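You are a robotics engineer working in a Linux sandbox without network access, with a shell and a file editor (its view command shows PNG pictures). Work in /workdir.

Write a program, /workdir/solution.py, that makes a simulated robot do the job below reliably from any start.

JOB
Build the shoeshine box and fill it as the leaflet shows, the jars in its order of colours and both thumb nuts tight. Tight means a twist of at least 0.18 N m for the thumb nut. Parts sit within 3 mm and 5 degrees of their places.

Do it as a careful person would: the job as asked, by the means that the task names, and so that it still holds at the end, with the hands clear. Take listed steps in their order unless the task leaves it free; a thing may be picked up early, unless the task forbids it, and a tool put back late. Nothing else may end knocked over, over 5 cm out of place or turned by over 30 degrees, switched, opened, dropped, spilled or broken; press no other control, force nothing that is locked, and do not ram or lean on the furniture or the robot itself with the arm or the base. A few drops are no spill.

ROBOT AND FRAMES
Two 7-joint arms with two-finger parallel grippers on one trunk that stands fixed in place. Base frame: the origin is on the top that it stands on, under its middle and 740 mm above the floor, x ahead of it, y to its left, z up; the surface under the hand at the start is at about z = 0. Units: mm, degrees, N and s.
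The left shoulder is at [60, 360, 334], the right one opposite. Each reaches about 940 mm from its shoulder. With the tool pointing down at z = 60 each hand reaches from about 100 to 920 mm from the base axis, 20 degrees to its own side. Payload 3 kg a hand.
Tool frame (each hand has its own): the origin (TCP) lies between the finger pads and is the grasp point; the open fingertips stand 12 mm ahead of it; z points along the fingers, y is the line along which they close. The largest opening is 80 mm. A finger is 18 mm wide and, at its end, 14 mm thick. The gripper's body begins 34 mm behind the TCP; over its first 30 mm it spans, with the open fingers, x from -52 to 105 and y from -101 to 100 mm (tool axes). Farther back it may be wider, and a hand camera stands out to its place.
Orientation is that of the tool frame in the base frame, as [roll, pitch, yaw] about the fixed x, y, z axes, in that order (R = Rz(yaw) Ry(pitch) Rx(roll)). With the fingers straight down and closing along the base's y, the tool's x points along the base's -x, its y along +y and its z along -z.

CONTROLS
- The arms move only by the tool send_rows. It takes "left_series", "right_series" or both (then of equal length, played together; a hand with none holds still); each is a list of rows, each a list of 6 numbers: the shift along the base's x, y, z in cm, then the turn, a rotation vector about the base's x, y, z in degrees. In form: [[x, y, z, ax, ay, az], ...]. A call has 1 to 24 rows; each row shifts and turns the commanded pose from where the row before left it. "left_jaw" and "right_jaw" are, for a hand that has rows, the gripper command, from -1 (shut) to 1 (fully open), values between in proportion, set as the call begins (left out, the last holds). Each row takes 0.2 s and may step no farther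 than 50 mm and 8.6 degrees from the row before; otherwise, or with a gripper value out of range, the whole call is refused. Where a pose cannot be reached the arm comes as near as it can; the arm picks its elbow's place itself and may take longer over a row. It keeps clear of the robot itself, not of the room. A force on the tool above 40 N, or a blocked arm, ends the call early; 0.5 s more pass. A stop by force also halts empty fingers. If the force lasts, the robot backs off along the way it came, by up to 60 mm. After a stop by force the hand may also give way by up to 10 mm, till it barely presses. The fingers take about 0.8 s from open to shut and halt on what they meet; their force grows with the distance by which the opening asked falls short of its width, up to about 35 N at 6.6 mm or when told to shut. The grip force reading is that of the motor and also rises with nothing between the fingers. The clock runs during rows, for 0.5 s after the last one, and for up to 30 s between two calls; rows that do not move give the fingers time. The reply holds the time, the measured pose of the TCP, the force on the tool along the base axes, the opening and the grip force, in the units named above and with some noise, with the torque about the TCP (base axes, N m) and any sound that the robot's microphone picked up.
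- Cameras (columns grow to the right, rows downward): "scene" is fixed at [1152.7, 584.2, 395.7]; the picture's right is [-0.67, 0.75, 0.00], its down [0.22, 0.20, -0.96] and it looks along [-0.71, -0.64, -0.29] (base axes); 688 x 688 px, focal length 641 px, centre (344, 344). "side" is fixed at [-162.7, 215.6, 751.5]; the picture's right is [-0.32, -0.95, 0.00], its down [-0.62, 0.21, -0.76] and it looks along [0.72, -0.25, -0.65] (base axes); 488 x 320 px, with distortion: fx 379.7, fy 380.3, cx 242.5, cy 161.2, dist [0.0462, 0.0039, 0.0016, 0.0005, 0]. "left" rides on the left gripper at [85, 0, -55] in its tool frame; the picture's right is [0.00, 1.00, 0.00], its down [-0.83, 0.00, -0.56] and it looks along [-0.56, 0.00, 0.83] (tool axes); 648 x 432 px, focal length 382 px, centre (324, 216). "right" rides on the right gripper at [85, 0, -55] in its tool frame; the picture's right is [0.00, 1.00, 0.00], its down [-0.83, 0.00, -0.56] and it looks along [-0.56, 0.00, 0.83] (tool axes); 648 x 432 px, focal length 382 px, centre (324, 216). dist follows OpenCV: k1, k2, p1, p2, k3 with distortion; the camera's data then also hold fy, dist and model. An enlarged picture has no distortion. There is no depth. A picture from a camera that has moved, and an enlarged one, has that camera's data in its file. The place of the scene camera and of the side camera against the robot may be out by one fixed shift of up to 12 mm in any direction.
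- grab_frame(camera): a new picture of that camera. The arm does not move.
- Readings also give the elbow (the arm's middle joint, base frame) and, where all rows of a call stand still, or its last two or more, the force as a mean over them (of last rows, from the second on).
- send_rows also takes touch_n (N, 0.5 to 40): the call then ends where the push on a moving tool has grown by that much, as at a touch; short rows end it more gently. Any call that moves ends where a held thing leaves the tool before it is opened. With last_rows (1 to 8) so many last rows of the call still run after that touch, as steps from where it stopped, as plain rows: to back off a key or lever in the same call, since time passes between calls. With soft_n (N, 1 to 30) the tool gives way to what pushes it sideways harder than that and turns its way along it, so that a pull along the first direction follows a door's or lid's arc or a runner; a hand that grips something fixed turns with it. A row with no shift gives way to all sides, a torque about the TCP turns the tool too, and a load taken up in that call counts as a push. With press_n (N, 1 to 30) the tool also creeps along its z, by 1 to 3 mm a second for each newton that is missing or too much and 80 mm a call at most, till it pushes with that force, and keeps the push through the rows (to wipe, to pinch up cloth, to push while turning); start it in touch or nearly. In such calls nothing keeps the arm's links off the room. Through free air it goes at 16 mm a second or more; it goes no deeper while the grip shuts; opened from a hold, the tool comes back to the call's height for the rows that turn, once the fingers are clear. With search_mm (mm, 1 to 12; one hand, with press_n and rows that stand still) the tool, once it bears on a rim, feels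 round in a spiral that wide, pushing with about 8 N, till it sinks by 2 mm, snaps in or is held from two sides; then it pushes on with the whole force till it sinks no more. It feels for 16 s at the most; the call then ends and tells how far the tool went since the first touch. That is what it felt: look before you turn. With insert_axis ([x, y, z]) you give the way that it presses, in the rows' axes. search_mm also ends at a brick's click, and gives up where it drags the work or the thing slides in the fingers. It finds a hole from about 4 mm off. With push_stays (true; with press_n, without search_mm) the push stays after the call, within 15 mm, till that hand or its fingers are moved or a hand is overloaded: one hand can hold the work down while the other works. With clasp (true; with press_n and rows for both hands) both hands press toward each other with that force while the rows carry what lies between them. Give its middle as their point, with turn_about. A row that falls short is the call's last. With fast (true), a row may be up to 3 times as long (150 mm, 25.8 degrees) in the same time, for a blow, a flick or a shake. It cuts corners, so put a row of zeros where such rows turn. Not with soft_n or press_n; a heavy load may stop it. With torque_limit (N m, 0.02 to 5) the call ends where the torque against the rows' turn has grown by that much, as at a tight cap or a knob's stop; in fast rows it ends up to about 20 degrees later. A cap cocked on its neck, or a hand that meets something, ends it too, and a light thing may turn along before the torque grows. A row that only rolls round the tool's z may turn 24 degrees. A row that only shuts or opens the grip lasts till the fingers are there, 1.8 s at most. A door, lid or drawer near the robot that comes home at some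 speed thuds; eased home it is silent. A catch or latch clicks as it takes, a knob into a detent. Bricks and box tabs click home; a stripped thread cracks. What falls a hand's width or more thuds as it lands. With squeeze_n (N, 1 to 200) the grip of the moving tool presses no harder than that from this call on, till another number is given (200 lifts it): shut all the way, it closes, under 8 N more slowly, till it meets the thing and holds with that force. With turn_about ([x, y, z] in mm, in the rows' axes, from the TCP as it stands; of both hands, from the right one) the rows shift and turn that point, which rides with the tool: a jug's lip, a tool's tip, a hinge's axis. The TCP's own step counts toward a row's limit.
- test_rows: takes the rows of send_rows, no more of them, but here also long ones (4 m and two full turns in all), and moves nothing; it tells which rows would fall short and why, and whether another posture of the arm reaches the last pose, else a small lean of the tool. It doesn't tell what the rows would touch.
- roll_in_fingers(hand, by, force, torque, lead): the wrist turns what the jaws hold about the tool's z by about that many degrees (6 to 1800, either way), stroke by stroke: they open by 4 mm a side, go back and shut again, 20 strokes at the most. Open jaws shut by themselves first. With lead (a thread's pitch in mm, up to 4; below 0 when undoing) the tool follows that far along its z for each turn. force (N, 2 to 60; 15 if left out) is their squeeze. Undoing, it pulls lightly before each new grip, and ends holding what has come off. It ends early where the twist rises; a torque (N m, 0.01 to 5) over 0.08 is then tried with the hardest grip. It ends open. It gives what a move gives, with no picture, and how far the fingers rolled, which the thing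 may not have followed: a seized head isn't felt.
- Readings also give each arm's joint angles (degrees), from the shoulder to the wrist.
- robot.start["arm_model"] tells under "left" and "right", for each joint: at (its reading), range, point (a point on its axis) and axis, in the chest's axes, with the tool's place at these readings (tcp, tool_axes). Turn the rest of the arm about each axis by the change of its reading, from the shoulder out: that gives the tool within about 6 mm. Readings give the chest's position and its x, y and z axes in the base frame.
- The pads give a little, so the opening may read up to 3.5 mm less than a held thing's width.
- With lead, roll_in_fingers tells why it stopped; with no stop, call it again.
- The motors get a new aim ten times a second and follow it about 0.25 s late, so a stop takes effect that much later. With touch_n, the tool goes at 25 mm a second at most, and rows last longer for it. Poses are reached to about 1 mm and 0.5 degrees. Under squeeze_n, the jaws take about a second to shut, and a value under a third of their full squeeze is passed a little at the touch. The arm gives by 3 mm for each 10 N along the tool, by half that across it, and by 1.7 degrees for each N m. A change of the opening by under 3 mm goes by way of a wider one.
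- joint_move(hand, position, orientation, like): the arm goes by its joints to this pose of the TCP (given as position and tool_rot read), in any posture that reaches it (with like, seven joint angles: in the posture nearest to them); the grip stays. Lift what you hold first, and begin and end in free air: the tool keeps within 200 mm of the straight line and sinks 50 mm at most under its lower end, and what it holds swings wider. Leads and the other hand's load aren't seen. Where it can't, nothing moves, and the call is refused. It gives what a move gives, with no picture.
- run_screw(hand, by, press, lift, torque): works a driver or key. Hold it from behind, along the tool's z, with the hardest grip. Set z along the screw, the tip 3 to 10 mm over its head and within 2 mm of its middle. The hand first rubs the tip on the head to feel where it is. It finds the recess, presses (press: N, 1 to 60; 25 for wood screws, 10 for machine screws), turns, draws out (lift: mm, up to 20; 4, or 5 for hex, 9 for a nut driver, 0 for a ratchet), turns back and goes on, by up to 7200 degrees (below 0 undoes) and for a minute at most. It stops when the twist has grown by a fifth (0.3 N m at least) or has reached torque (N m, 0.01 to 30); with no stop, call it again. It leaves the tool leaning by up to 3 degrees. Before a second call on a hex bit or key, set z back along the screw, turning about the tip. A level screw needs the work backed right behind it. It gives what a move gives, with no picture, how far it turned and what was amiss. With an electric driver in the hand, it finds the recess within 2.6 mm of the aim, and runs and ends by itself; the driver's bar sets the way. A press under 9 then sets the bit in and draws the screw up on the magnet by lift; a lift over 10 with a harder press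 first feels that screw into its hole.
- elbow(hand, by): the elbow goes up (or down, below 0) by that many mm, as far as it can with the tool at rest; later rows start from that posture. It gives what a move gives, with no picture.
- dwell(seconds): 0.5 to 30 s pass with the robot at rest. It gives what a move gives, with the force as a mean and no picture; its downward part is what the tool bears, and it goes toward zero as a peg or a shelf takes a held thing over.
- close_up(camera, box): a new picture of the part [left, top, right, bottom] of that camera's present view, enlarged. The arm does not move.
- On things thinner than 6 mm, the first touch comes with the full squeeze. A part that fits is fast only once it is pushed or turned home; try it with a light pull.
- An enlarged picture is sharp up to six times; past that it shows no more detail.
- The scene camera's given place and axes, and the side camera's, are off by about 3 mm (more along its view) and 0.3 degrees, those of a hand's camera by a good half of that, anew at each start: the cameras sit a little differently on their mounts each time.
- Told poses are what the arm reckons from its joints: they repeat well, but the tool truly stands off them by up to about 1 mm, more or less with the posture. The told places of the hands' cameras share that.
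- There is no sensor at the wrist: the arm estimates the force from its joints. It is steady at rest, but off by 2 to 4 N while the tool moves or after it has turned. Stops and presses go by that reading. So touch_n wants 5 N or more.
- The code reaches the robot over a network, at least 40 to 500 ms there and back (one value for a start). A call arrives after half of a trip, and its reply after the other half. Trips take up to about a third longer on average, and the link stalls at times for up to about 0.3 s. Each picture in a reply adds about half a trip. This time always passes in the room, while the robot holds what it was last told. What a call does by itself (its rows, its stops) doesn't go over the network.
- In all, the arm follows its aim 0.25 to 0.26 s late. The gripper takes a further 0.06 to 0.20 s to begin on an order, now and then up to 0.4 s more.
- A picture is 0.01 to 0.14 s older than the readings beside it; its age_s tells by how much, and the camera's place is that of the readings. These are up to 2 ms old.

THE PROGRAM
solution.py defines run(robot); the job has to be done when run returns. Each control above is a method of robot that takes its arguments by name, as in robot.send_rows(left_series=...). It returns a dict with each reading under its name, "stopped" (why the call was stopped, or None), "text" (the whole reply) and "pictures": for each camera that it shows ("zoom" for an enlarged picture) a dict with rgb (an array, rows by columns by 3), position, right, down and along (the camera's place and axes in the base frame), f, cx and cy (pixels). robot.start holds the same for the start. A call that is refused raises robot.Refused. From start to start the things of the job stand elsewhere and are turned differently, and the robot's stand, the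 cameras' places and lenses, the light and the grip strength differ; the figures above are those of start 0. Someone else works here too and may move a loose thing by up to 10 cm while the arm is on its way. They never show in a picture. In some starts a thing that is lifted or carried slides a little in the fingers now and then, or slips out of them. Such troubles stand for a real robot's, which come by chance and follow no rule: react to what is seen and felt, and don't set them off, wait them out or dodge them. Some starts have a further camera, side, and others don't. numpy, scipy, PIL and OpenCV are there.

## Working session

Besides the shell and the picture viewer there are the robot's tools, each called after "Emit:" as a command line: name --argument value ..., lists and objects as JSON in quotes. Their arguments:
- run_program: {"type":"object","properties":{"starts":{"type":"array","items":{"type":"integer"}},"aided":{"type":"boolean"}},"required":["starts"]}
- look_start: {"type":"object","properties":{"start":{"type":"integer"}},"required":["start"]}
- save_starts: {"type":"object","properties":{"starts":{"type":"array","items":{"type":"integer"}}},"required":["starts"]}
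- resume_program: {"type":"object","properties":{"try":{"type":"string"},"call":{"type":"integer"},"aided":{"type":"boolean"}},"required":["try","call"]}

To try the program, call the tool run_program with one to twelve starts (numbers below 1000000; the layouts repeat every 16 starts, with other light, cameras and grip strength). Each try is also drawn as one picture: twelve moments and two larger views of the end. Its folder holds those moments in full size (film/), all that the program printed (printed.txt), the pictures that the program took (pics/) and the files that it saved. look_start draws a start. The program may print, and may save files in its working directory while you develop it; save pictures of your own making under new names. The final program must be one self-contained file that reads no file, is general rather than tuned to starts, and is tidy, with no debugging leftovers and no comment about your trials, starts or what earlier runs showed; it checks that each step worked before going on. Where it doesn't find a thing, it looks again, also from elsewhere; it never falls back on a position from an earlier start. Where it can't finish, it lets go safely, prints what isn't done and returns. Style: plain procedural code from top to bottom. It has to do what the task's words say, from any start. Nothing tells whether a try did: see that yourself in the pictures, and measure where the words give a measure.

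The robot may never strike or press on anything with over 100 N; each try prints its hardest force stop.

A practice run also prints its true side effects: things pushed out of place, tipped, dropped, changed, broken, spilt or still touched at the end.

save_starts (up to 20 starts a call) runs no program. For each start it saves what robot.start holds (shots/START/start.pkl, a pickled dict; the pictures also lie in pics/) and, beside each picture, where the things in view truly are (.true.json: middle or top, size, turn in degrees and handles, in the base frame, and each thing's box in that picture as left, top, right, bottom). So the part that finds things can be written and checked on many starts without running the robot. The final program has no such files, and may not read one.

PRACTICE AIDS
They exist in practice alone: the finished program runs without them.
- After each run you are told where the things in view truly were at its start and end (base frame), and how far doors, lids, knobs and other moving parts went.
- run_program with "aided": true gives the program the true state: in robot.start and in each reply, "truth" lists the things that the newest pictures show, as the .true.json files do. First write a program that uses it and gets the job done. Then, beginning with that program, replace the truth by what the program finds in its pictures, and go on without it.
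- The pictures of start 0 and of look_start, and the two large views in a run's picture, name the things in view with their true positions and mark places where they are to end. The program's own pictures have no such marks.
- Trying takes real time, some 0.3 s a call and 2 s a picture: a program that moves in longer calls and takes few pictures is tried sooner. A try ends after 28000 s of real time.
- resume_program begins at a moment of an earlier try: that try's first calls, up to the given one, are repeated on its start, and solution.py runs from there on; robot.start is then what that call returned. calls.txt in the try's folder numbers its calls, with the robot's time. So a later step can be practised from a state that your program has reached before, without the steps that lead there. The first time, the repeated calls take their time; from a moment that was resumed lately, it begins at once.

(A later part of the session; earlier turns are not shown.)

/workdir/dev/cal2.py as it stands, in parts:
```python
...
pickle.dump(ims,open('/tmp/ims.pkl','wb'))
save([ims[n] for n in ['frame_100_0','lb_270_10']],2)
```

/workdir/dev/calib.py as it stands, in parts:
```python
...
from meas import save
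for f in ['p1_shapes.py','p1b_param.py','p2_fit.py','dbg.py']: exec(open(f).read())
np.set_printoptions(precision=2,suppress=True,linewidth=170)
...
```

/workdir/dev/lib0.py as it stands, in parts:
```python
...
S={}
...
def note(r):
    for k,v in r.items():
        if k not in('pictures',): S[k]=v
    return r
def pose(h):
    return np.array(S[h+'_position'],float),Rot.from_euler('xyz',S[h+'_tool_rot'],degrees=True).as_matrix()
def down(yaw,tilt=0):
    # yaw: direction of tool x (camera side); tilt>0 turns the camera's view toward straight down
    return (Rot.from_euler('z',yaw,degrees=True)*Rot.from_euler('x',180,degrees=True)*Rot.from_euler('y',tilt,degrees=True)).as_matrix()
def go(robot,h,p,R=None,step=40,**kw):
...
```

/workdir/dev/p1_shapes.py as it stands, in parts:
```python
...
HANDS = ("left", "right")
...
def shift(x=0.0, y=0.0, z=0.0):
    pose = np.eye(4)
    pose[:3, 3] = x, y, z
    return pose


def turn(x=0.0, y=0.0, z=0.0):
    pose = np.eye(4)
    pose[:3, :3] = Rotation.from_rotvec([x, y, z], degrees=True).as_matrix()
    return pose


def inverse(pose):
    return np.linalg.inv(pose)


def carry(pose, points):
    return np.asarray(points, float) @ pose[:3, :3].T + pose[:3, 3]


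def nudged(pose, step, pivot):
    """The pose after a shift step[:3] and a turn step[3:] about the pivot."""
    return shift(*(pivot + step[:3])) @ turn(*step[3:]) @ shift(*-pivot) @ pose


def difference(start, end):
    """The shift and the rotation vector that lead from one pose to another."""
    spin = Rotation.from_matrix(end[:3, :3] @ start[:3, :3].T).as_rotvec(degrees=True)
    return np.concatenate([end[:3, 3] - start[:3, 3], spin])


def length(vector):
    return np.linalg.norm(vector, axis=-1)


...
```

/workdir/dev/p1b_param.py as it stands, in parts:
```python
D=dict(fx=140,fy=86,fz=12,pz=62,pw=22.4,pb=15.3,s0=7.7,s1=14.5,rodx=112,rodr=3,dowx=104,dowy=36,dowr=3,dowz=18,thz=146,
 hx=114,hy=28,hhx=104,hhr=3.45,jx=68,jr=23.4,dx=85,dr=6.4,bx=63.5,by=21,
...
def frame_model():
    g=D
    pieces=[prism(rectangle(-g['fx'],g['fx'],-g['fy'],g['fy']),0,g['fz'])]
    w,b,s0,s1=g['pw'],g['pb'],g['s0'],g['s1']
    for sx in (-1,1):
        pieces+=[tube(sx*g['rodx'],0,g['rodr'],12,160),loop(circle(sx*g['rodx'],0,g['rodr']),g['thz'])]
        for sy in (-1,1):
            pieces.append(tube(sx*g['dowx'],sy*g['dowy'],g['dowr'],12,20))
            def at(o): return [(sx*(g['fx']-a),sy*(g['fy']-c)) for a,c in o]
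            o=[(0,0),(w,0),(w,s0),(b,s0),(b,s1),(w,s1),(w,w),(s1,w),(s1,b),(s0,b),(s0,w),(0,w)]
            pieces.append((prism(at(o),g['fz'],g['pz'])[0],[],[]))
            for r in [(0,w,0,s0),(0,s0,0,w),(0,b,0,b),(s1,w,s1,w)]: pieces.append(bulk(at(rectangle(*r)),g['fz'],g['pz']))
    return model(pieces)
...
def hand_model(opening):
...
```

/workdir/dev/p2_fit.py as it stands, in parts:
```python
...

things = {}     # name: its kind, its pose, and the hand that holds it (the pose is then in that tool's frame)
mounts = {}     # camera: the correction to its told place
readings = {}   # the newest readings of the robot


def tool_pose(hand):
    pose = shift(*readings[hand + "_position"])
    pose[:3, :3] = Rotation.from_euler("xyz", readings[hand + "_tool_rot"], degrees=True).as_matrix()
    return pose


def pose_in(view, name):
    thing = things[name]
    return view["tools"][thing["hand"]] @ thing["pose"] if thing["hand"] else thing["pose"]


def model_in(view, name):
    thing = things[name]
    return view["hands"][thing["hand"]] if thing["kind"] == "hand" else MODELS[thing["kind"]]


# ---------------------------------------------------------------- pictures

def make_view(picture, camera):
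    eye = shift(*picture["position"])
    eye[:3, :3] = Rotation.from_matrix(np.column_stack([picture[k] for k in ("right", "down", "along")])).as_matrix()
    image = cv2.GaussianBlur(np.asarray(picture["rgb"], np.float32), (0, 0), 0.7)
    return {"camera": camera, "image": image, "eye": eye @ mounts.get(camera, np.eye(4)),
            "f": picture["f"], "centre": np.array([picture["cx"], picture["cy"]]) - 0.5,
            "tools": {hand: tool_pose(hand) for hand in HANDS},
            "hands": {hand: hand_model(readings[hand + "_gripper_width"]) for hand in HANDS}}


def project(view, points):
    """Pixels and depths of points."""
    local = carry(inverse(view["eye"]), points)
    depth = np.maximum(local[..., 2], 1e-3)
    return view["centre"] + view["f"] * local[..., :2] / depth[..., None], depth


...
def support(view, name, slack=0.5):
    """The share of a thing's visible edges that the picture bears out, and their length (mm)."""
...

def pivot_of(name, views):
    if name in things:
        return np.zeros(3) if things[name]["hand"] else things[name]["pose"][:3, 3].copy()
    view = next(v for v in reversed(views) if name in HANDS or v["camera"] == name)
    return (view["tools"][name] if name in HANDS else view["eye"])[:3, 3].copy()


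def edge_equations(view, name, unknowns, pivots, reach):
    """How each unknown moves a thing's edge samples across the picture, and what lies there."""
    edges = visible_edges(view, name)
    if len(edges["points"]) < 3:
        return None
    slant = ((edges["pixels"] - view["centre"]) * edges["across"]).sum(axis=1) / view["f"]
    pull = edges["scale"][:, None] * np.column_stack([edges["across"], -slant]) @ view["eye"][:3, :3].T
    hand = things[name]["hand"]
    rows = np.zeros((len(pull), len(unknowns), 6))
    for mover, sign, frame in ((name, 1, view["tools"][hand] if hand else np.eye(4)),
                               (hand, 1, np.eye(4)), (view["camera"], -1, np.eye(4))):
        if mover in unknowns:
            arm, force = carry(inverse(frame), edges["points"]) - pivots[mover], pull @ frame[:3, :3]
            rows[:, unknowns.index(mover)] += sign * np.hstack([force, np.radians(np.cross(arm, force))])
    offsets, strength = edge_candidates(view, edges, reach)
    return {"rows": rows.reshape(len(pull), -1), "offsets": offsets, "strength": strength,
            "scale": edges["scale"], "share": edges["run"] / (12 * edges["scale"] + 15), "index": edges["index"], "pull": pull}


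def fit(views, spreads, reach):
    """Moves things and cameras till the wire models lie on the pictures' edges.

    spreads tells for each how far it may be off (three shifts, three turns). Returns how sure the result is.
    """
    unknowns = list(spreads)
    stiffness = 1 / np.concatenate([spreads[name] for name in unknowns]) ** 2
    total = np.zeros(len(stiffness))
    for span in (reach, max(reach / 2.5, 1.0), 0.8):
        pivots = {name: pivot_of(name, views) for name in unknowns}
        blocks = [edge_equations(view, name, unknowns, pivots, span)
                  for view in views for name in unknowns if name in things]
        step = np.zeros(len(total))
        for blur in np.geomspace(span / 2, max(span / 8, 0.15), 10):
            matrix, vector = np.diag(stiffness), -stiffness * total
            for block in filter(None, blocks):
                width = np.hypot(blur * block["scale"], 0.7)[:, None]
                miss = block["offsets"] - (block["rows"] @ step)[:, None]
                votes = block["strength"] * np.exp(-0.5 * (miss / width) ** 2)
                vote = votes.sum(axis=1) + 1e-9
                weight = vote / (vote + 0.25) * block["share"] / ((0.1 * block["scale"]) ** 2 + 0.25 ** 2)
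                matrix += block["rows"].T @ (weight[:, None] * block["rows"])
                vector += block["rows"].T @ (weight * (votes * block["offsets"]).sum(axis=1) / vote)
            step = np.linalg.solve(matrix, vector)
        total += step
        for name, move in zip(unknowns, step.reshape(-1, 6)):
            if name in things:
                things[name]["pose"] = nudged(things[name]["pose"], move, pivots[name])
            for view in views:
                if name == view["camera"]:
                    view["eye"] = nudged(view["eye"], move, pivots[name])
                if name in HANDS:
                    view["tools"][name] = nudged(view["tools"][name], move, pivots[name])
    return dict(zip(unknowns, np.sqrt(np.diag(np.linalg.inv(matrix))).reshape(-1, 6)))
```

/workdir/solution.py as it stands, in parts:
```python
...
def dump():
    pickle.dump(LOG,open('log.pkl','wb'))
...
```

View /workdir/pics/a.png

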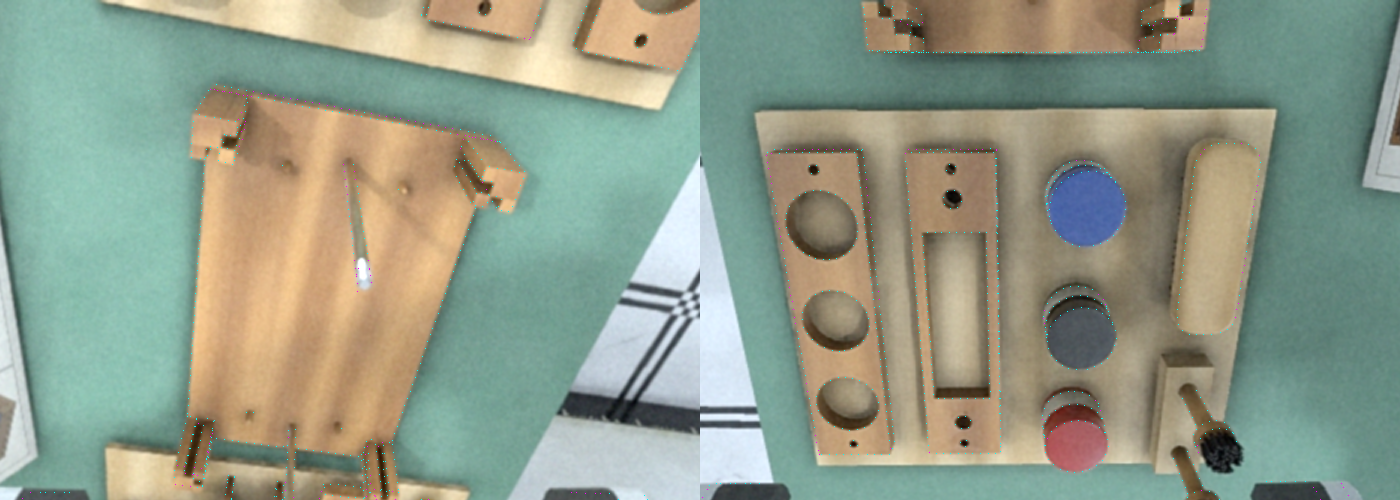

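```bash
cd /workdir/dev; python3 - <<'E'
s=open('p1b_param.py').read()
s=s.replace("fz=12,pz=62","fz=12,pz=68").replace("pw=22.4,pb=15.3,s0=7.7,s1=14.5","pw=22,pb=15,s0=7.6,s1=14.4")
open('p1b_param.py','w').write(s)
s=open('cal2.py').read()
s=s.replace("['frame_100_0','lb_270_10']","['postT','postO']")
open('cal2.py','w').write(s)
E
export OMP_NUM_THREADS=1 OPENBLAS_NUM_THREADS=1; time python3 cal2.py | sed 's/np.float64//g; s/((/(/g; s/), (/ /g; s/))/)/g'
```

```text
[ 2.39 -0.1  -1.2   0.08  0.08 -0.11] (0.8681265395755765, 66.70775001153149)
[-0.13  0.63  0.5   0.04  0.05 -0.11] (0.8784296807972942, 67.89357151806456)
frame [ 0.49  0.47 -0.87  0.02  0.18  0.08] r [-0.13  0.46  0.06]
postT [ 0.68  0.01 -4.35  0.07  0.24  0.09] r [-0.09  0.03 -0.02]
frameO [ 2.19  0.75 -1.11 -0.1   0.15 -0.08] r [ 1.36 -0.18 -0.09]
rb [-1.2   1.36 -0.4  -0.24 -0.19 -0.07] r [ 0.26  0.65 -0.04]
rb2 [ 0.16  1.35  0.01 -0.25  0.09 -0.03] r [0.06 0.75 0.03]
rb3 [ 2.58 -0.05 -0.5   0.08  0.21  0.02] r [0.46 0.06 0.09]
lb [ 0.83 -0.91 -0.14  0.12  0.17  0.03] l [ 0.05 -0.4   0.08]
lb2 [-0.26 -0.34 -0.82  0.02 -0.07  0.02] l [ 0.4  -0.82  0.06]
scene [-3.47 -7.96  6.84  0.1  -0.09 -0.12] s [-0.88 -3.65 -0.02]
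frame_180_34 [ 0.05 -0.13 -0.62  0.07  0.14  0.03] r [-0.22  0.42  0.03]
frame_180_0 [ 1.8  -1.08 -0.73 -0.    0.23  0.04] r [ 0.75 -0.77  0.  ]
frame_270_0 [ 1.06 -0.1  -1.17 -0.19  0.08  0.02] r [-0.4   1.25  0.03]
frame_270_34 [ 0.25 -0.83 -1.54 -0.21  0.03 -0.02] r [-0.54  0.59 -0.03]
frame_180_20 [ 0.49  0.09 -1.27  0.05  0.12 -0.07] r [ 0.04  0.35 -0.09]
frame_100_0 [ 2.09 -1.14 -1.44  0.12 -0.04 -0.16] r [ 0.67 -1.27 -0.11]
frame_100_34 [ 0.44 -0.32 -1.4   0.23 -0.18  0.01] r [ 0.08 -0.29  0.01]
rb_100_10 [ 3.98  0.52  0.17  0.11  0.37 -0.01] r [-0.11  0.06  0.01]
rb_180_34 [ 1.55  1.72 -0.14 -0.29  0.29 -0.08] r [ 0.64  0.12 -0.06]
rb_180_0 [ 1.05  0.73 -0.6  -0.13  0.14 -0.07] r [ 1.3   0.56 -0.09]
lb_180_34 [ 0.39 -1.69 -0.3   0.22  0.   -0.07] l [-0.01 -0.37 -0.13]
lb_180_0 [-0.78 -0.86 -0.42  0.12 -0.01 -0.05] l [ 0.32 -0.92 -0.  ]
lb_270_10 [ 4.86 -1.87 -1.19  0.2   0.38  0.15] l [ 0.57 -0.47 -0.08]
{'fy': (86.03 0.01), 'fz': (11.08 0.05), 'pz': (67.72 0.05), 'pw': (21.84 0.01), 'pb': (14.98 0.03), 's0': (7.55 0.02), 's1': (14.26 0.02), 'rodr': (2.93 0.01), 'dowy': (36.06 0.05), 'dowr': (2.93 0.05), 'thz': (144.62 0.11), 'hy': (27.95 0.01), 'hhr': (3.08 0.05), 'jr': (23.19 0.02), 'dr': (6.0 0.05), 'bx': (63.49 0.05), 'by': (20.87 0.03), 'jarr': (22.61 0.03), 'lidr': (22.48 0.02), 'jarz': (47.35 0.14), 'lab0': (8.62 0.15), 'lab1': (26.92 0.15), 'stem': (5.86 0.03), 'colr': (12.25 0.05), 'col0': (76.82 0.44), 'col1': (85.92 0.47), 'brx': (63.19 0.09), 'bry': (19.93 0.03), 'brz': (29.08 0.22), 'brc': (13.92 0.22), 'ex': (70.45 0.07), 'et': (22.69 0.08), 'es': (59.19 0.1), 'th': (2.76 0.01), 'sx': (123.44 0.07), 'ty': (22.01 0.01), 'thr': (3.18 0.06), 'tfr': (3.86 0.05), 'nr': (13.41 0.02), 'nz0': (4.98 0.08), 'nh': (2.85 0.07), 'nb': (7.04 0.23), 'rib': (0.27 0.04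), 'ribw': (1.25 0.01), 'ftz': (31.27 0.05), 'ftz0': (23.23 0.07)}
real	1m20.165s
user	1m19.725s
sys	0m0.342s
```

View /workdir/pics/a.png

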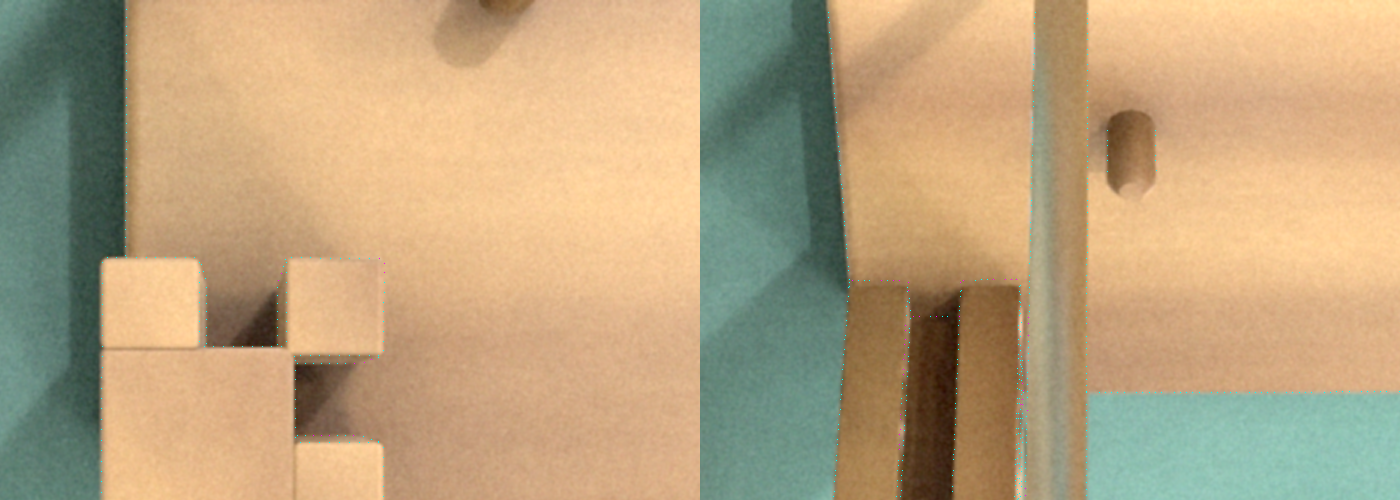

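```bash
cd /workdir; cat > dev/e4.py <<'E'
def run(robot):
    np.set_printoptions(precision=2,suppress=True,linewidth=200)
    note(robot.start)
    go(robot,'left',[450,450,380],down(180))
    h='right'; P=np.array([574,-93,230.]); R=down(270)
    go(robot,h,P+[0,0,60],R);go(robot,h,P,R)
    rng=np.random.default_rng(0)
    def err(T):
        p,Q=pose(h); return np.r_[T-p,Rot.from_matrix(R@Q.T).as_rotvec(degrees=True)]
    def rows(rs,**kw): return note(robot.send_rows(right_series=[[float(v) for v in np.array(r)*[.1,.1,.1,1,1,1]] for r in rs],**kw))
    def show(e): return f'{np.hypot(*e[:2]):.2f}/{abs(e[2]):.1f}/{np.abs(e[3:5]).max():.1f}/{abs(e[5]):.1f}'
    for mode in ('direct','back','backup','dither'):
        for k in range(3):
            T=P+rng.uniform(-3,3,3); out=[]
            for i in range(5):
                e=err(T)
                if mode=='direct': rows([e])
                if mode=='back': b=np.array([3,3,5,.0,.0,.5]); rows([e+b,0*b,-b/2,-b/2])
                if mode=='backup': b=np.array([0,0,8,0,0,0]); rows([e+b,0*b,-b/2,-b/2])
                if mode=='dither':
                    b=np.array([2,2,1,.3,.3,.3]); a=[0,1,-.8,.65,-.5,.4,-.3,.2,-.1,0]
                    rows([e]+[b*(a[j+1]-a[j]) for j in range(len(a)-1)])
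                out.append(show(err(T)))
            note(robot.dwell(seconds=1))
            print(mode,' '.join(out),'|',show(err(T)))
    for i in range(8):
        T=T-[0,0,3]; rows([[0,0,-3,0,0,0]],touch_n=6); print(err(T),S['right_ft_force'])
    print(S['text'])
E
cat dev/lib0.py dev/e4.py > solution.py
```

```text
(no output)
```

Emit:
run_program --starts '[5]' --aided true

```text
start 5: the program ran to its end; ended at 136 s after 83 calls; force stops 0; side effects: none; picture: runs/007_start5/film.png
truly, at the start (base frame, mm): shine box frame middle [500.0, -93.0, 81.0], turned 90.0 degrees; side panel middle [500.0, -403.0, 34.0], turned 90.0 degrees; end panel middle [412.0, -403.0, 70.0], turned 90.0 degrees; dauber middle [385.0, 272.0, 61.0], turned -90.0 degrees; side panel middle [456.0, -403.0, 34.0], turned 90.0 degrees; end panel middle [368.0, -403.0, 70.0], turned 90.0 degrees; dauber middle [385.0, 327.0, 61.0], turned -90.0 degrees; jar holder middle [637.0, 217.0, 17.0], turned 90.0 degrees; brush holder middle [551.0, 217.0, 17.0], turned 90.0 degrees; black shoe cream jar middle [468.0, 217.0, 33.0], turned -90.0 degrees; red shoe cream jar middle [468.0, 302.0, 33.0], turned -90.0 degrees; blue shoe cream jar middle [468.0, 132.0, 33.0], turned -90.0 degrees; buffing brush middle [385.0, 157.0, 29.0], turned 90.0 degrees; top bar middle [560.0, -403.0, 23.0], turned 90.0 degrees; footrest middle [637.0, -448.0, 28.0], turned 90.0 degrees; thumb nut middle [637.0, -341.0, 16.0], turned -90.0 degrees
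truly, at the end (base frame, mm): shine box frame middle [500.0, -93.0, 81.0], turned 90.0 degrees; side panel middle [500.0, -403.0, 34.0], turned 90.0 degrees; end panel middle [412.0, -403.0, 70.0], turned 90.0 degrees; dauber middle [385.0, 272.0, 61.0], turned -90.0 degrees; side panel middle [456.0, -403.0, 34.0], turned 90.0 degrees; end panel middle [368.0, -403.0, 70.0], turned 90.0 degrees; dauber middle [385.0, 327.0, 61.0], turned -90.0 degrees; jar holder middle [637.0, 217.0, 17.0], turned 90.0 degrees; brush holder middle [551.0, 217.0, 17.0], turned 90.0 degrees; black shoe cream jar middle [468.0, 217.0, 33.0], turned -90.0 degrees; red shoe cream jar middle [468.0, 302.0, 33.0], turned -90.0 degrees; blue shoe cream jar middle [468.0, 132.0, 33.0], turned -90.0 degrees; buffing brush middle [385.0, 157.0, 29.0], turned 90.0 degrees; top bar middle [560.0, -403.0, 23.0], turned 90.0 degrees; footrest middle [637.0, -448.0, 28.0], turned 90.0 degrees; thumb nut middle [637.0, -341.0, 16.0], turned -90.0 degrees
/0.3/0.2/0.2 0.14/0.3/0.4/0.2 0.12/0.4/0.3/0.3 0.34/0.1/0.3/0.1 | 0.22/0.2/0.3/0.2
direct 0.60/0.2/0.2/0.1 0.58/0.1/0.2/0.2 0.34/0.1/0.3/0.4 0.44/0.2/0.4/0.2 0.88/0.0/0.2/0.1 | 0.79/0.0/0.2/0.1
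direct 0.75/0.5/0.3/0.2 0.76/0.1/0.4/0.4 0.41/0.6/0.2/0.1 0.74/0.2/0.3/0.2 0.70/0.1/0.4/0.2 | 0.66/0.0/0.4/0.2
back 0.20/0.2/0.2/0.4 0.14/0.3/0.3/0.2 0.55/0.1/0.4/0.1 0.63/0.5/0.2/0.3 0.71/0.2/0.2/0.0 | 0.80/0.1/0.2/0.0
back 0.19/0.2/0.2/0.0 0.72/0.6/0.4/0.1 0.55/0.6/0.3/0.1 0.37/0.1/0.2/0.0 0.42/0.1/0.3/0.1 | 0.40/0.1/0.3/0.1
back 0.76/0.7/0.4/0.0 0.23/1.0/0.3/0.1 0.40/0.5/0.2/0.3 0.41/1.3/0.3/0.1 0.35/0.8/0.2/0.1 | 0.33/1.0/0.2/0.1
backup 0.35/0.3/0.2/0.3 0.20/0.0/0.3/0.2 0.11/0.0/0.2/0.3 0.14/0.1/0.3/0.2 0.10/0.2/0.2/0.2 | 0.10/0.3/0.2/0.2
backup 0.16/0.1/0.2/0.3 0.09/0.3/0.3/0.2 0.09/0.3/0.1/0.2 0.09/0.3/0.1/0.2 0.27/0.1/0.1/0.3 | 0.23/0.2/0.1/0.3
backup 0.32/0.2/0.2/0.0 0.30/0.3/0.2/0.0 0.76/0.6/0.2/0.0 0.44/0.4/0.2/0.0 0.52/0.5/0.4/0.0 | 0.62/0.2/0.4/0.0
dither 0.31/0.1/0.3/0.0 0.21/0.2/0.1/0.1 0.53/0.1/0.1/0.0 0.64/0.2/0.3/0.0 0.52/0.1/0.1/0.0 | 0.42/0.1/0.1/0.0
dither 0.63/0.1/0.1/0.0 0.55/0.4/0.4/0.1 0.07/0.1/0.1/0.1 0.43/0.1/0.2/0.0 0.69/0.3/0.2/0.1 | 0.67/0.4/0.2/0.1
dither 0.57/0.1/0.1/0.3 0.72/0.2/0.1/0.2 0.57/0.2/0.2/0.1 0.16/0.3/0.2/0.3 0.27/0.2/0.3/0.2 | 0.27/0.2/0.3/0.2
[ 0.13 -0.35 -0.14 -0.3   0.1   0.2 ] [0.4, 0.0, -0.1]
[ 0.33 -0.25  0.16 -0.3   0.1   0.2 ] [-0.5, -0.5, -0.1]
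[ 0.33 -0.15 -0.14 -0.3   0.1   0.2 ] [0.4, 0.0, -0.1]
[-0.17 -0.25  0.56 -0.3   0.    0.2 ] [-0.1, 0.4, -0.4]
[-0.17 -0.25 -0.04 -0.3   0.1   0.2 ] [0.2, 0.0, -0.3]
[ 0.13  0.35 -0.34 -0.3   0.1   0.2 ] [0.2, -0.1, -0.1]
[ 0.13  0.05  0.76 -0.3   0.    0.2 ] [-0.7, -0.3, 0.3]
[ 0.33 -0.25  0.06 -0.3   0.1   0.2 ] [-0.1, 0.1, -0.4]
time_s: 135.9
left_position: [449.7, 450.2, 379.9]
left_tool_rot: [-180.0, 0.0, 180.0]
left_ft_force: [0.0, 1.2, 2.5]
left_moment: [-0.06, 0.12, 0.04]
left_gripper_width: 79.9
left_finger_force: 0.1
left_joint angles: [-4.7, -28.2, -7.3, 139.6, -3.7, 68.5, -9.8]
left_elbow: [-18.0, 363.9, 651.0]
right_position: [575.0, -92.6, 204.8]
right_tool_rot: [-179.9, 0.3, -90.2]
right_ft_force: [-0.1, 0.1, -0.4]
right_moment: [-0.03, -0.03, 0.01]
right_gripper_width: 79.9
right_finger_force: 0.1
right_joint angles: [15.1, 14.7, 12.6, 119.7, -4.1, 45.8, -59.6]
right_elbow: [208.1, -300.9, 619.0]
right joints allow a turn about the tool's z of: [180.0, -180.0]
chest position: [-0.1, 0.0, 333.9]
chest axes: [[1.0, 0.0, 0.0], [0.0, 1.0, 0.0], [0.0, 0.0, 1.0]]
```

```bash
cd /workdir; head -16 runs/007*/printed.txt
```

```text
left err [-0.4  0.2 -0.2] [-0.1 -0.1 -0.1] F [-0.9, 1.1, 0.5] w 79.9 t 1.7
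right err [ 0.3 -0.3 -0.5] [-0.1  0.2 -0. ] F [4.0, -3.2, 2.2] w 79.9 t 4.8
right err [ 0.   0.5 -0.5] [ 0.2 -0.2 -0.2] F [2.6, -2.4, 2.4] w 79.9 t 5.9
direct 1.03/0.4/0.3/0.3 0.38/0.3/0.2/0.2 0.14/0.3/0.4/0.2 0.12/0.4/0.3/0.3 0.34/0.1/0.3/0.1 | 0.22/0.2/0.3/0.2
direct 0.60/0.2/0.2/0.1 0.58/0.1/0.2/0.2 0.34/0.1/0.3/0.4 0.44/0.2/0.4/0.2 0.88/0.0/0.2/0.1 | 0.79/0.0/0.2/0.1
direct 0.75/0.5/0.3/0.2 0.76/0.1/0.4/0.4 0.41/0.6/0.2/0.1 0.74/0.2/0.3/0.2 0.70/0.1/0.4/0.2 | 0.66/0.0/0.4/0.2
back 0.20/0.2/0.2/0.4 0.14/0.3/0.3/0.2 0.55/0.1/0.4/0.1 0.63/0.5/0.2/0.3 0.71/0.2/0.2/0.0 | 0.80/0.1/0.2/0.0
back 0.19/0.2/0.2/0.0 0.72/0.6/0.4/0.1 0.55/0.6/0.3/0.1 0.37/0.1/0.2/0.0 0.42/0.1/0.3/0.1 | 0.40/0.1/0.3/0.1
back 0.76/0.7/0.4/0.0 0.23/1.0/0.3/0.1 0.40/0.5/0.2/0.3 0.41/1.3/0.3/0.1 0.35/0.8/0.2/0.1 | 0.33/1.0/0.2/0.1
backup 0.35/0.3/0.2/0.3 0.20/0.0/0.3/0.2 0.11/0.0/0.2/0.3 0.14/0.1/0.3/0.2 0.10/0.2/0.2/0.2 | 0.10/0.3/0.2/0.2
backup 0.16/0.1/0.2/0.3 0.09/0.3/0.3/0.2 0.09/0.3/0.1/0.2 0.09/0.3/0.1/0.2 0.27/0.1/0.1/0.3 | 0.23/0.2/0.1/0.3
backup 0.32/0.2/0.2/0.0 0.30/0.3/0.2/0.0 0.76/0.6/0.2/0.0 0.44/0.4/0.2/0.0 0.52/0.5/0.4/0.0 | 0.62/0.2/0.4/0.0
dither 0.31/0.1/0.3/0.0 0.21/0.2/0.1/0.1 0.53/0.1/0.1/0.0 0.64/0.2/0.3/0.0 0.52/0.1/0.1/0.0 | 0.42/0.1/0.1/0.0
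dither 0.63/0.1/0.1/0.0 0.55/0.4/0.4/0.1 0.07/0.1/0.1/0.1 0.43/0.1/0.2/0.0 0.69/0.3/0.2/0.1 | 0.67/0.4/0.2/0.1
dither 0.57/0.1/0.1/0.3 0.72/0.2/0.1/0.2 0.57/0.2/0.2/0.1 0.16/0.3/0.2/0.3 0.27/0.2/0.3/0.2 | 0.27/0.2/0.3/0.2
[ 0.13 -0.35 -0.14 -0.3   0.1   0.2 ] [0.4, 0.0, -0.1]
```

```bash
cd /workdir/dev; python3 - <<'E'
import re
s=open('p1b_param.py').read()
new=dict(s0=7.55,s1=14.35,thz=145,jr=23.3,hhr=3.25,dr=6.25,jarr=22.7,jarz=47.4,col0=77,col1=86,colr=12.3,et=22.5,es=59.5,th=2.85,sx=123.8,thr=3.3,tfr=4,nh=3,nb=7,ftz=31.25,ftz0=23.2,ribw=1.25)
for k,v in new.items(): s=re.sub(r'\b%s=[-\d.]+'%k,f'{k}={v}',s,count=1)
s=s.replace("fz=12,","fz=12,fe=11.2,").replace("g['fy']),0,g['fz'])]","g['fy']),0,g['fe'])]")
open('p1b_param.py','w').write(s)
s=open('p2_fit.py').read()
a=s.index('things = {}');b=s.index('def pose_in')
s=s[:a]+'''things = {}     # name: its kind, its pose, and the hand that holds it (the pose is then in that tool's frame)
mounts = {}     # hand: how its camera truly sits, against its told place
errors = {}     # hand or "scene": the shift and turn from its told pose to the one that the pictures show
readings = {}   # the newest readings of the robot


def told_pose(hand):
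    pose = shift(*readings[hand + "_position"])
    pose[:3, :3] = Rotation.from_euler("xyz", readings[hand + "_tool_rot"], degrees=True).as_matrix()
    return pose


def tool_pose(hand):
    pose = told_pose(hand)
    return nudged(pose, errors[hand], pose[:3, 3])


def opening(hand):
    return readings[hand + "_gripper_width"]


'''+s[b:]
a=s.index('def make_view');b=s.index('def project')
s=s[:a]+'''def correct(view):
    """Sets the view's camera and tool poses from the told ones and their known errors."""
    camera, told = view["camera"], view["told"]
    view["tools"] = {hand: nudged(told[hand], errors[hand], told[hand][:3, 3]) for hand in HANDS}
    view["eye"] = nudged(told["eye"] @ mounts.get(camera, np.eye(4)), errors[camera],
                         told.get(camera, told["eye"])[:3, 3])
    return view


def make_view(picture, camera):
    eye = shift(*picture["position"])
    eye[:3, :3] = Rotation.from_matrix(np.column_stack([picture[k] for k in ("right", "down", "along")])).as_matrix()
    return correct({"camera": camera, "image": cv2.GaussianBlur(np.asarray(picture["rgb"], np.float32), (0, 0), 0.7),
                    "f": picture["f"], "centre": np.array([picture["cx"], picture["cy"]]) - 0.5,
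                    "told": {"eye": eye, **{hand: told_pose(hand) for hand in HANDS}},
                    "hands": {hand: hand_model(opening(hand)) for hand in HANDS}})


'''+s[b:]
a=s.index('def pivot_of');b=s.index('def edge_equations')
s=s[:a]+'''def pivot_of(name, view):
    if name in things:
        return np.zeros(3) if things[name]["hand"] else things[name]["pose"][:3, 3]
    return view["told"].get(name, view["told"]["eye"])[:3, 3]


'''+s[b:]
s=s.replace("unknowns, pivots, reach","unknowns, reach").replace("pivots[mover]","pivot_of(mover, view)").replace("unknowns, pivots, span","unknowns, span").replace("        pivots = {name: pivot_of(name, views) for name in unknowns}\n","")
s=s.replace("total = np.zeros(len(stiffness))","total = np.concatenate([errors[name] if name in HANDS else np.zeros(6) for name in unknowns])")
a=s.index('                things[name]["pose"] = nudged');b=s.index('    return dict(zip')
s=s[:a]+'''                things[name]["pose"] = nudged(things[name]["pose"], move, pivot_of(name, None))
            else:
                errors[name] = errors[name] + move
        for view in views:
            correct(view)
'''+s[b:]
s=s.replace("    for span in (reach,","    for view in views:\n        correct(view)\n    for span in (reach,")
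open('p2_fit.py','w').write(s)
E
cat > p4_move.py <<'E'
# ---------------------------------------------------------------- moving and looking

CAMERA_PLACE = np.array([85.0, 0.0, -55.0])
CAMERA_SLANT = 34.15
WRIST_MIDDLE = {"left": 100.0, "right": 260.0}


def pointing_down(yaw, tilt=0.0):
    """The tool pointing down with its camera toward yaw; tilt swings the camera's view toward straight down."""
    return turn(z=yaw) @ turn(x=180) @ turn(y=tilt)


def note(reply):
    readings.update({key: value for key, value in reply.items() if key != "pictures"})
    return reply


def send(robot, hand, steps, **options):
    """Sends steps (mm and degrees) to one arm and tells why they were stopped, if they were."""
    rows = [[float(value) for value in step * np.array([0.1, 0.1, 0.1, 1, 1, 1])] for step in steps]
    for first in range(0, len(rows), 24):
        stopped = note(robot.send_rows(**{hand + "_series": rows[first:first + 24]}, **options))["stopped"]
        if stopped:
            return stopped
    return None


def between(hand, start, end, shares):
    """Poses on the straight way between two, with the wrist turning through the middle of its range."""
    middle = pointing_down(WRIST_MIDDLE[hand])
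    first, last = difference(middle, start), difference(middle, end)
    return [nudged(middle, first + share * (last - first), np.zeros(3)) for share in shares]


def move(robot, hand, goals, stride=45.0, **options):
    """Takes the tool through the poses, by at most stride mm a row."""
    path = [tool_pose(hand)]
    for goal in goals:
        halfway = difference(path[-1], between(hand, path[-1], goal, [0.5])[0])
        count = int(max(2 * length(halfway[:3]) / stride, 2 * length(halfway[3:]) / 8)) + 1
        sizes = np.array([0.4] + [1] * count + [0.4] if count > 1 else [1])
        path += between(hand, path[-1], goal, np.cumsum(sizes) / sizes.sum())
    return send(robot, hand, [difference(a, b) for a, b in zip(path, path[1:])], **options)


def jaw(hand, width):
    return {hand + "_jaw": float(np.clip(width / 40 - 1, -1, 1))}


def set_jaws(robot, hand, width):
    send(robot, hand, [np.zeros(6)] * 3, **jaw(hand, width))


def snap(robot, camera):
    return make_view(note(robot.grab_frame(camera=camera))["pictures"][camera], camera)


def zoom(robot, camera, points):
    """An enlarged picture that just takes in the points."""
    first = robot.start["pictures"][camera]
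    whole = make_view(first, camera)
    if camera in HANDS:
        whole["eye"] = tool_pose(camera) @ shift(*CAMERA_PLACE) @ turn(y=-CAMERA_SLANT) @ turn(z=90)
    full = np.array(whole["image"].shape[1::-1])
    pixels = project(whole, points)[0].clip(0, full)
    size = full * np.clip(((np.ptp(pixels, axis=0) + 16) / full).max(), 1 / 6, 1)
    corner = ((pixels.min(0) + pixels.max(0) - size) / 2).clip(0, full - size)
    box = [int(round(value)) for value in (*corner, *(corner + size))]
    return make_view(note(robot.close_up(camera=camera, box=box))["pictures"]["zoom"], camera)


def overhead(x, y, z):
    """The tool pose that puts the camera there, looking straight down."""
    return shift(x, y, z) @ pointing_down(180, CAMERA_SLANT) @ shift(*-CAMERA_PLACE)


def calibrate_mount(robot, hand):
    """Finds how the camera sits on the hand from where it shows the fingers."""
    fingers = hand + " hand"
    pads = [[(x, side * y, z) for x in (-9, 9) for y in (37, 62) for z in (-10, 14)] for side in (-1, 1)]
    views = [zoom(robot, hand, carry(tool_pose(hand), pad)) for pad in pads]
    fit(views, {fingers: (3, 3, 3, 0.08, 0.08, 0.08)}, 6)
    worked = min(support(view, fingers, 0.2)[0] for view in views) > 0.5
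    if worked:
        seat = inverse(views[0]["tools"][hand]) @ views[0]["eye"]
        mounts[hand] = inverse(seat) @ inverse(things[fingers]["pose"]) @ seat
    things[fingers]["pose"] = np.eye(4)
    return worked


def begin(robot):
    for store in (things, mounts, errors, readings):
        store.clear()
    note(robot.start)
    errors.update({name: np.zeros(6) for name in (*HANDS, "scene")})
    things.update({hand + " hand": {"kind": "hand", "pose": np.eye(4), "hand": hand} for hand in HANDS})


E
cat > e5.py <<'E'
import pickle
def pack(v):
    v=dict(v); v['image']=v['image'].round().astype(np.uint8); return v
def run(robot):
    begin(robot); out={}
    move(robot,'left',[overhead(510,230,450)])
    move(robot,'right',[overhead(510,-410,450)])
    ok=[calibrate_mount(robot,h) for h in HANDS]
    out['L']=snap(robot,'left');out['R']=snap(robot,'right')
    move(robot,'left',[overhead(400,90,520)])
    out['P']=snap(robot,'left')
    out['Pz']=zoom(robot,'left',[[300,-120,0],[300,260,0],[220,-120,150],[220,260,150]])
    move(robot,'left',[shift(400,500,380)@pointing_down(150)])
    move(robot,'right',[overhead(500,-100,450)])
    out['F']=snap(robot,'right');out['S']=snap(robot,'scene')
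    print(ok)
    pickle.dump(dict(views={k:pack(v) for k,v in out.items()},mounts=mounts),open('survey.pkl','wb'))
E
cat p1_shapes.py p1b_param.py p2_fit.py p4_move.py e5.py > ../solution.py
```

```text
(no output)
```

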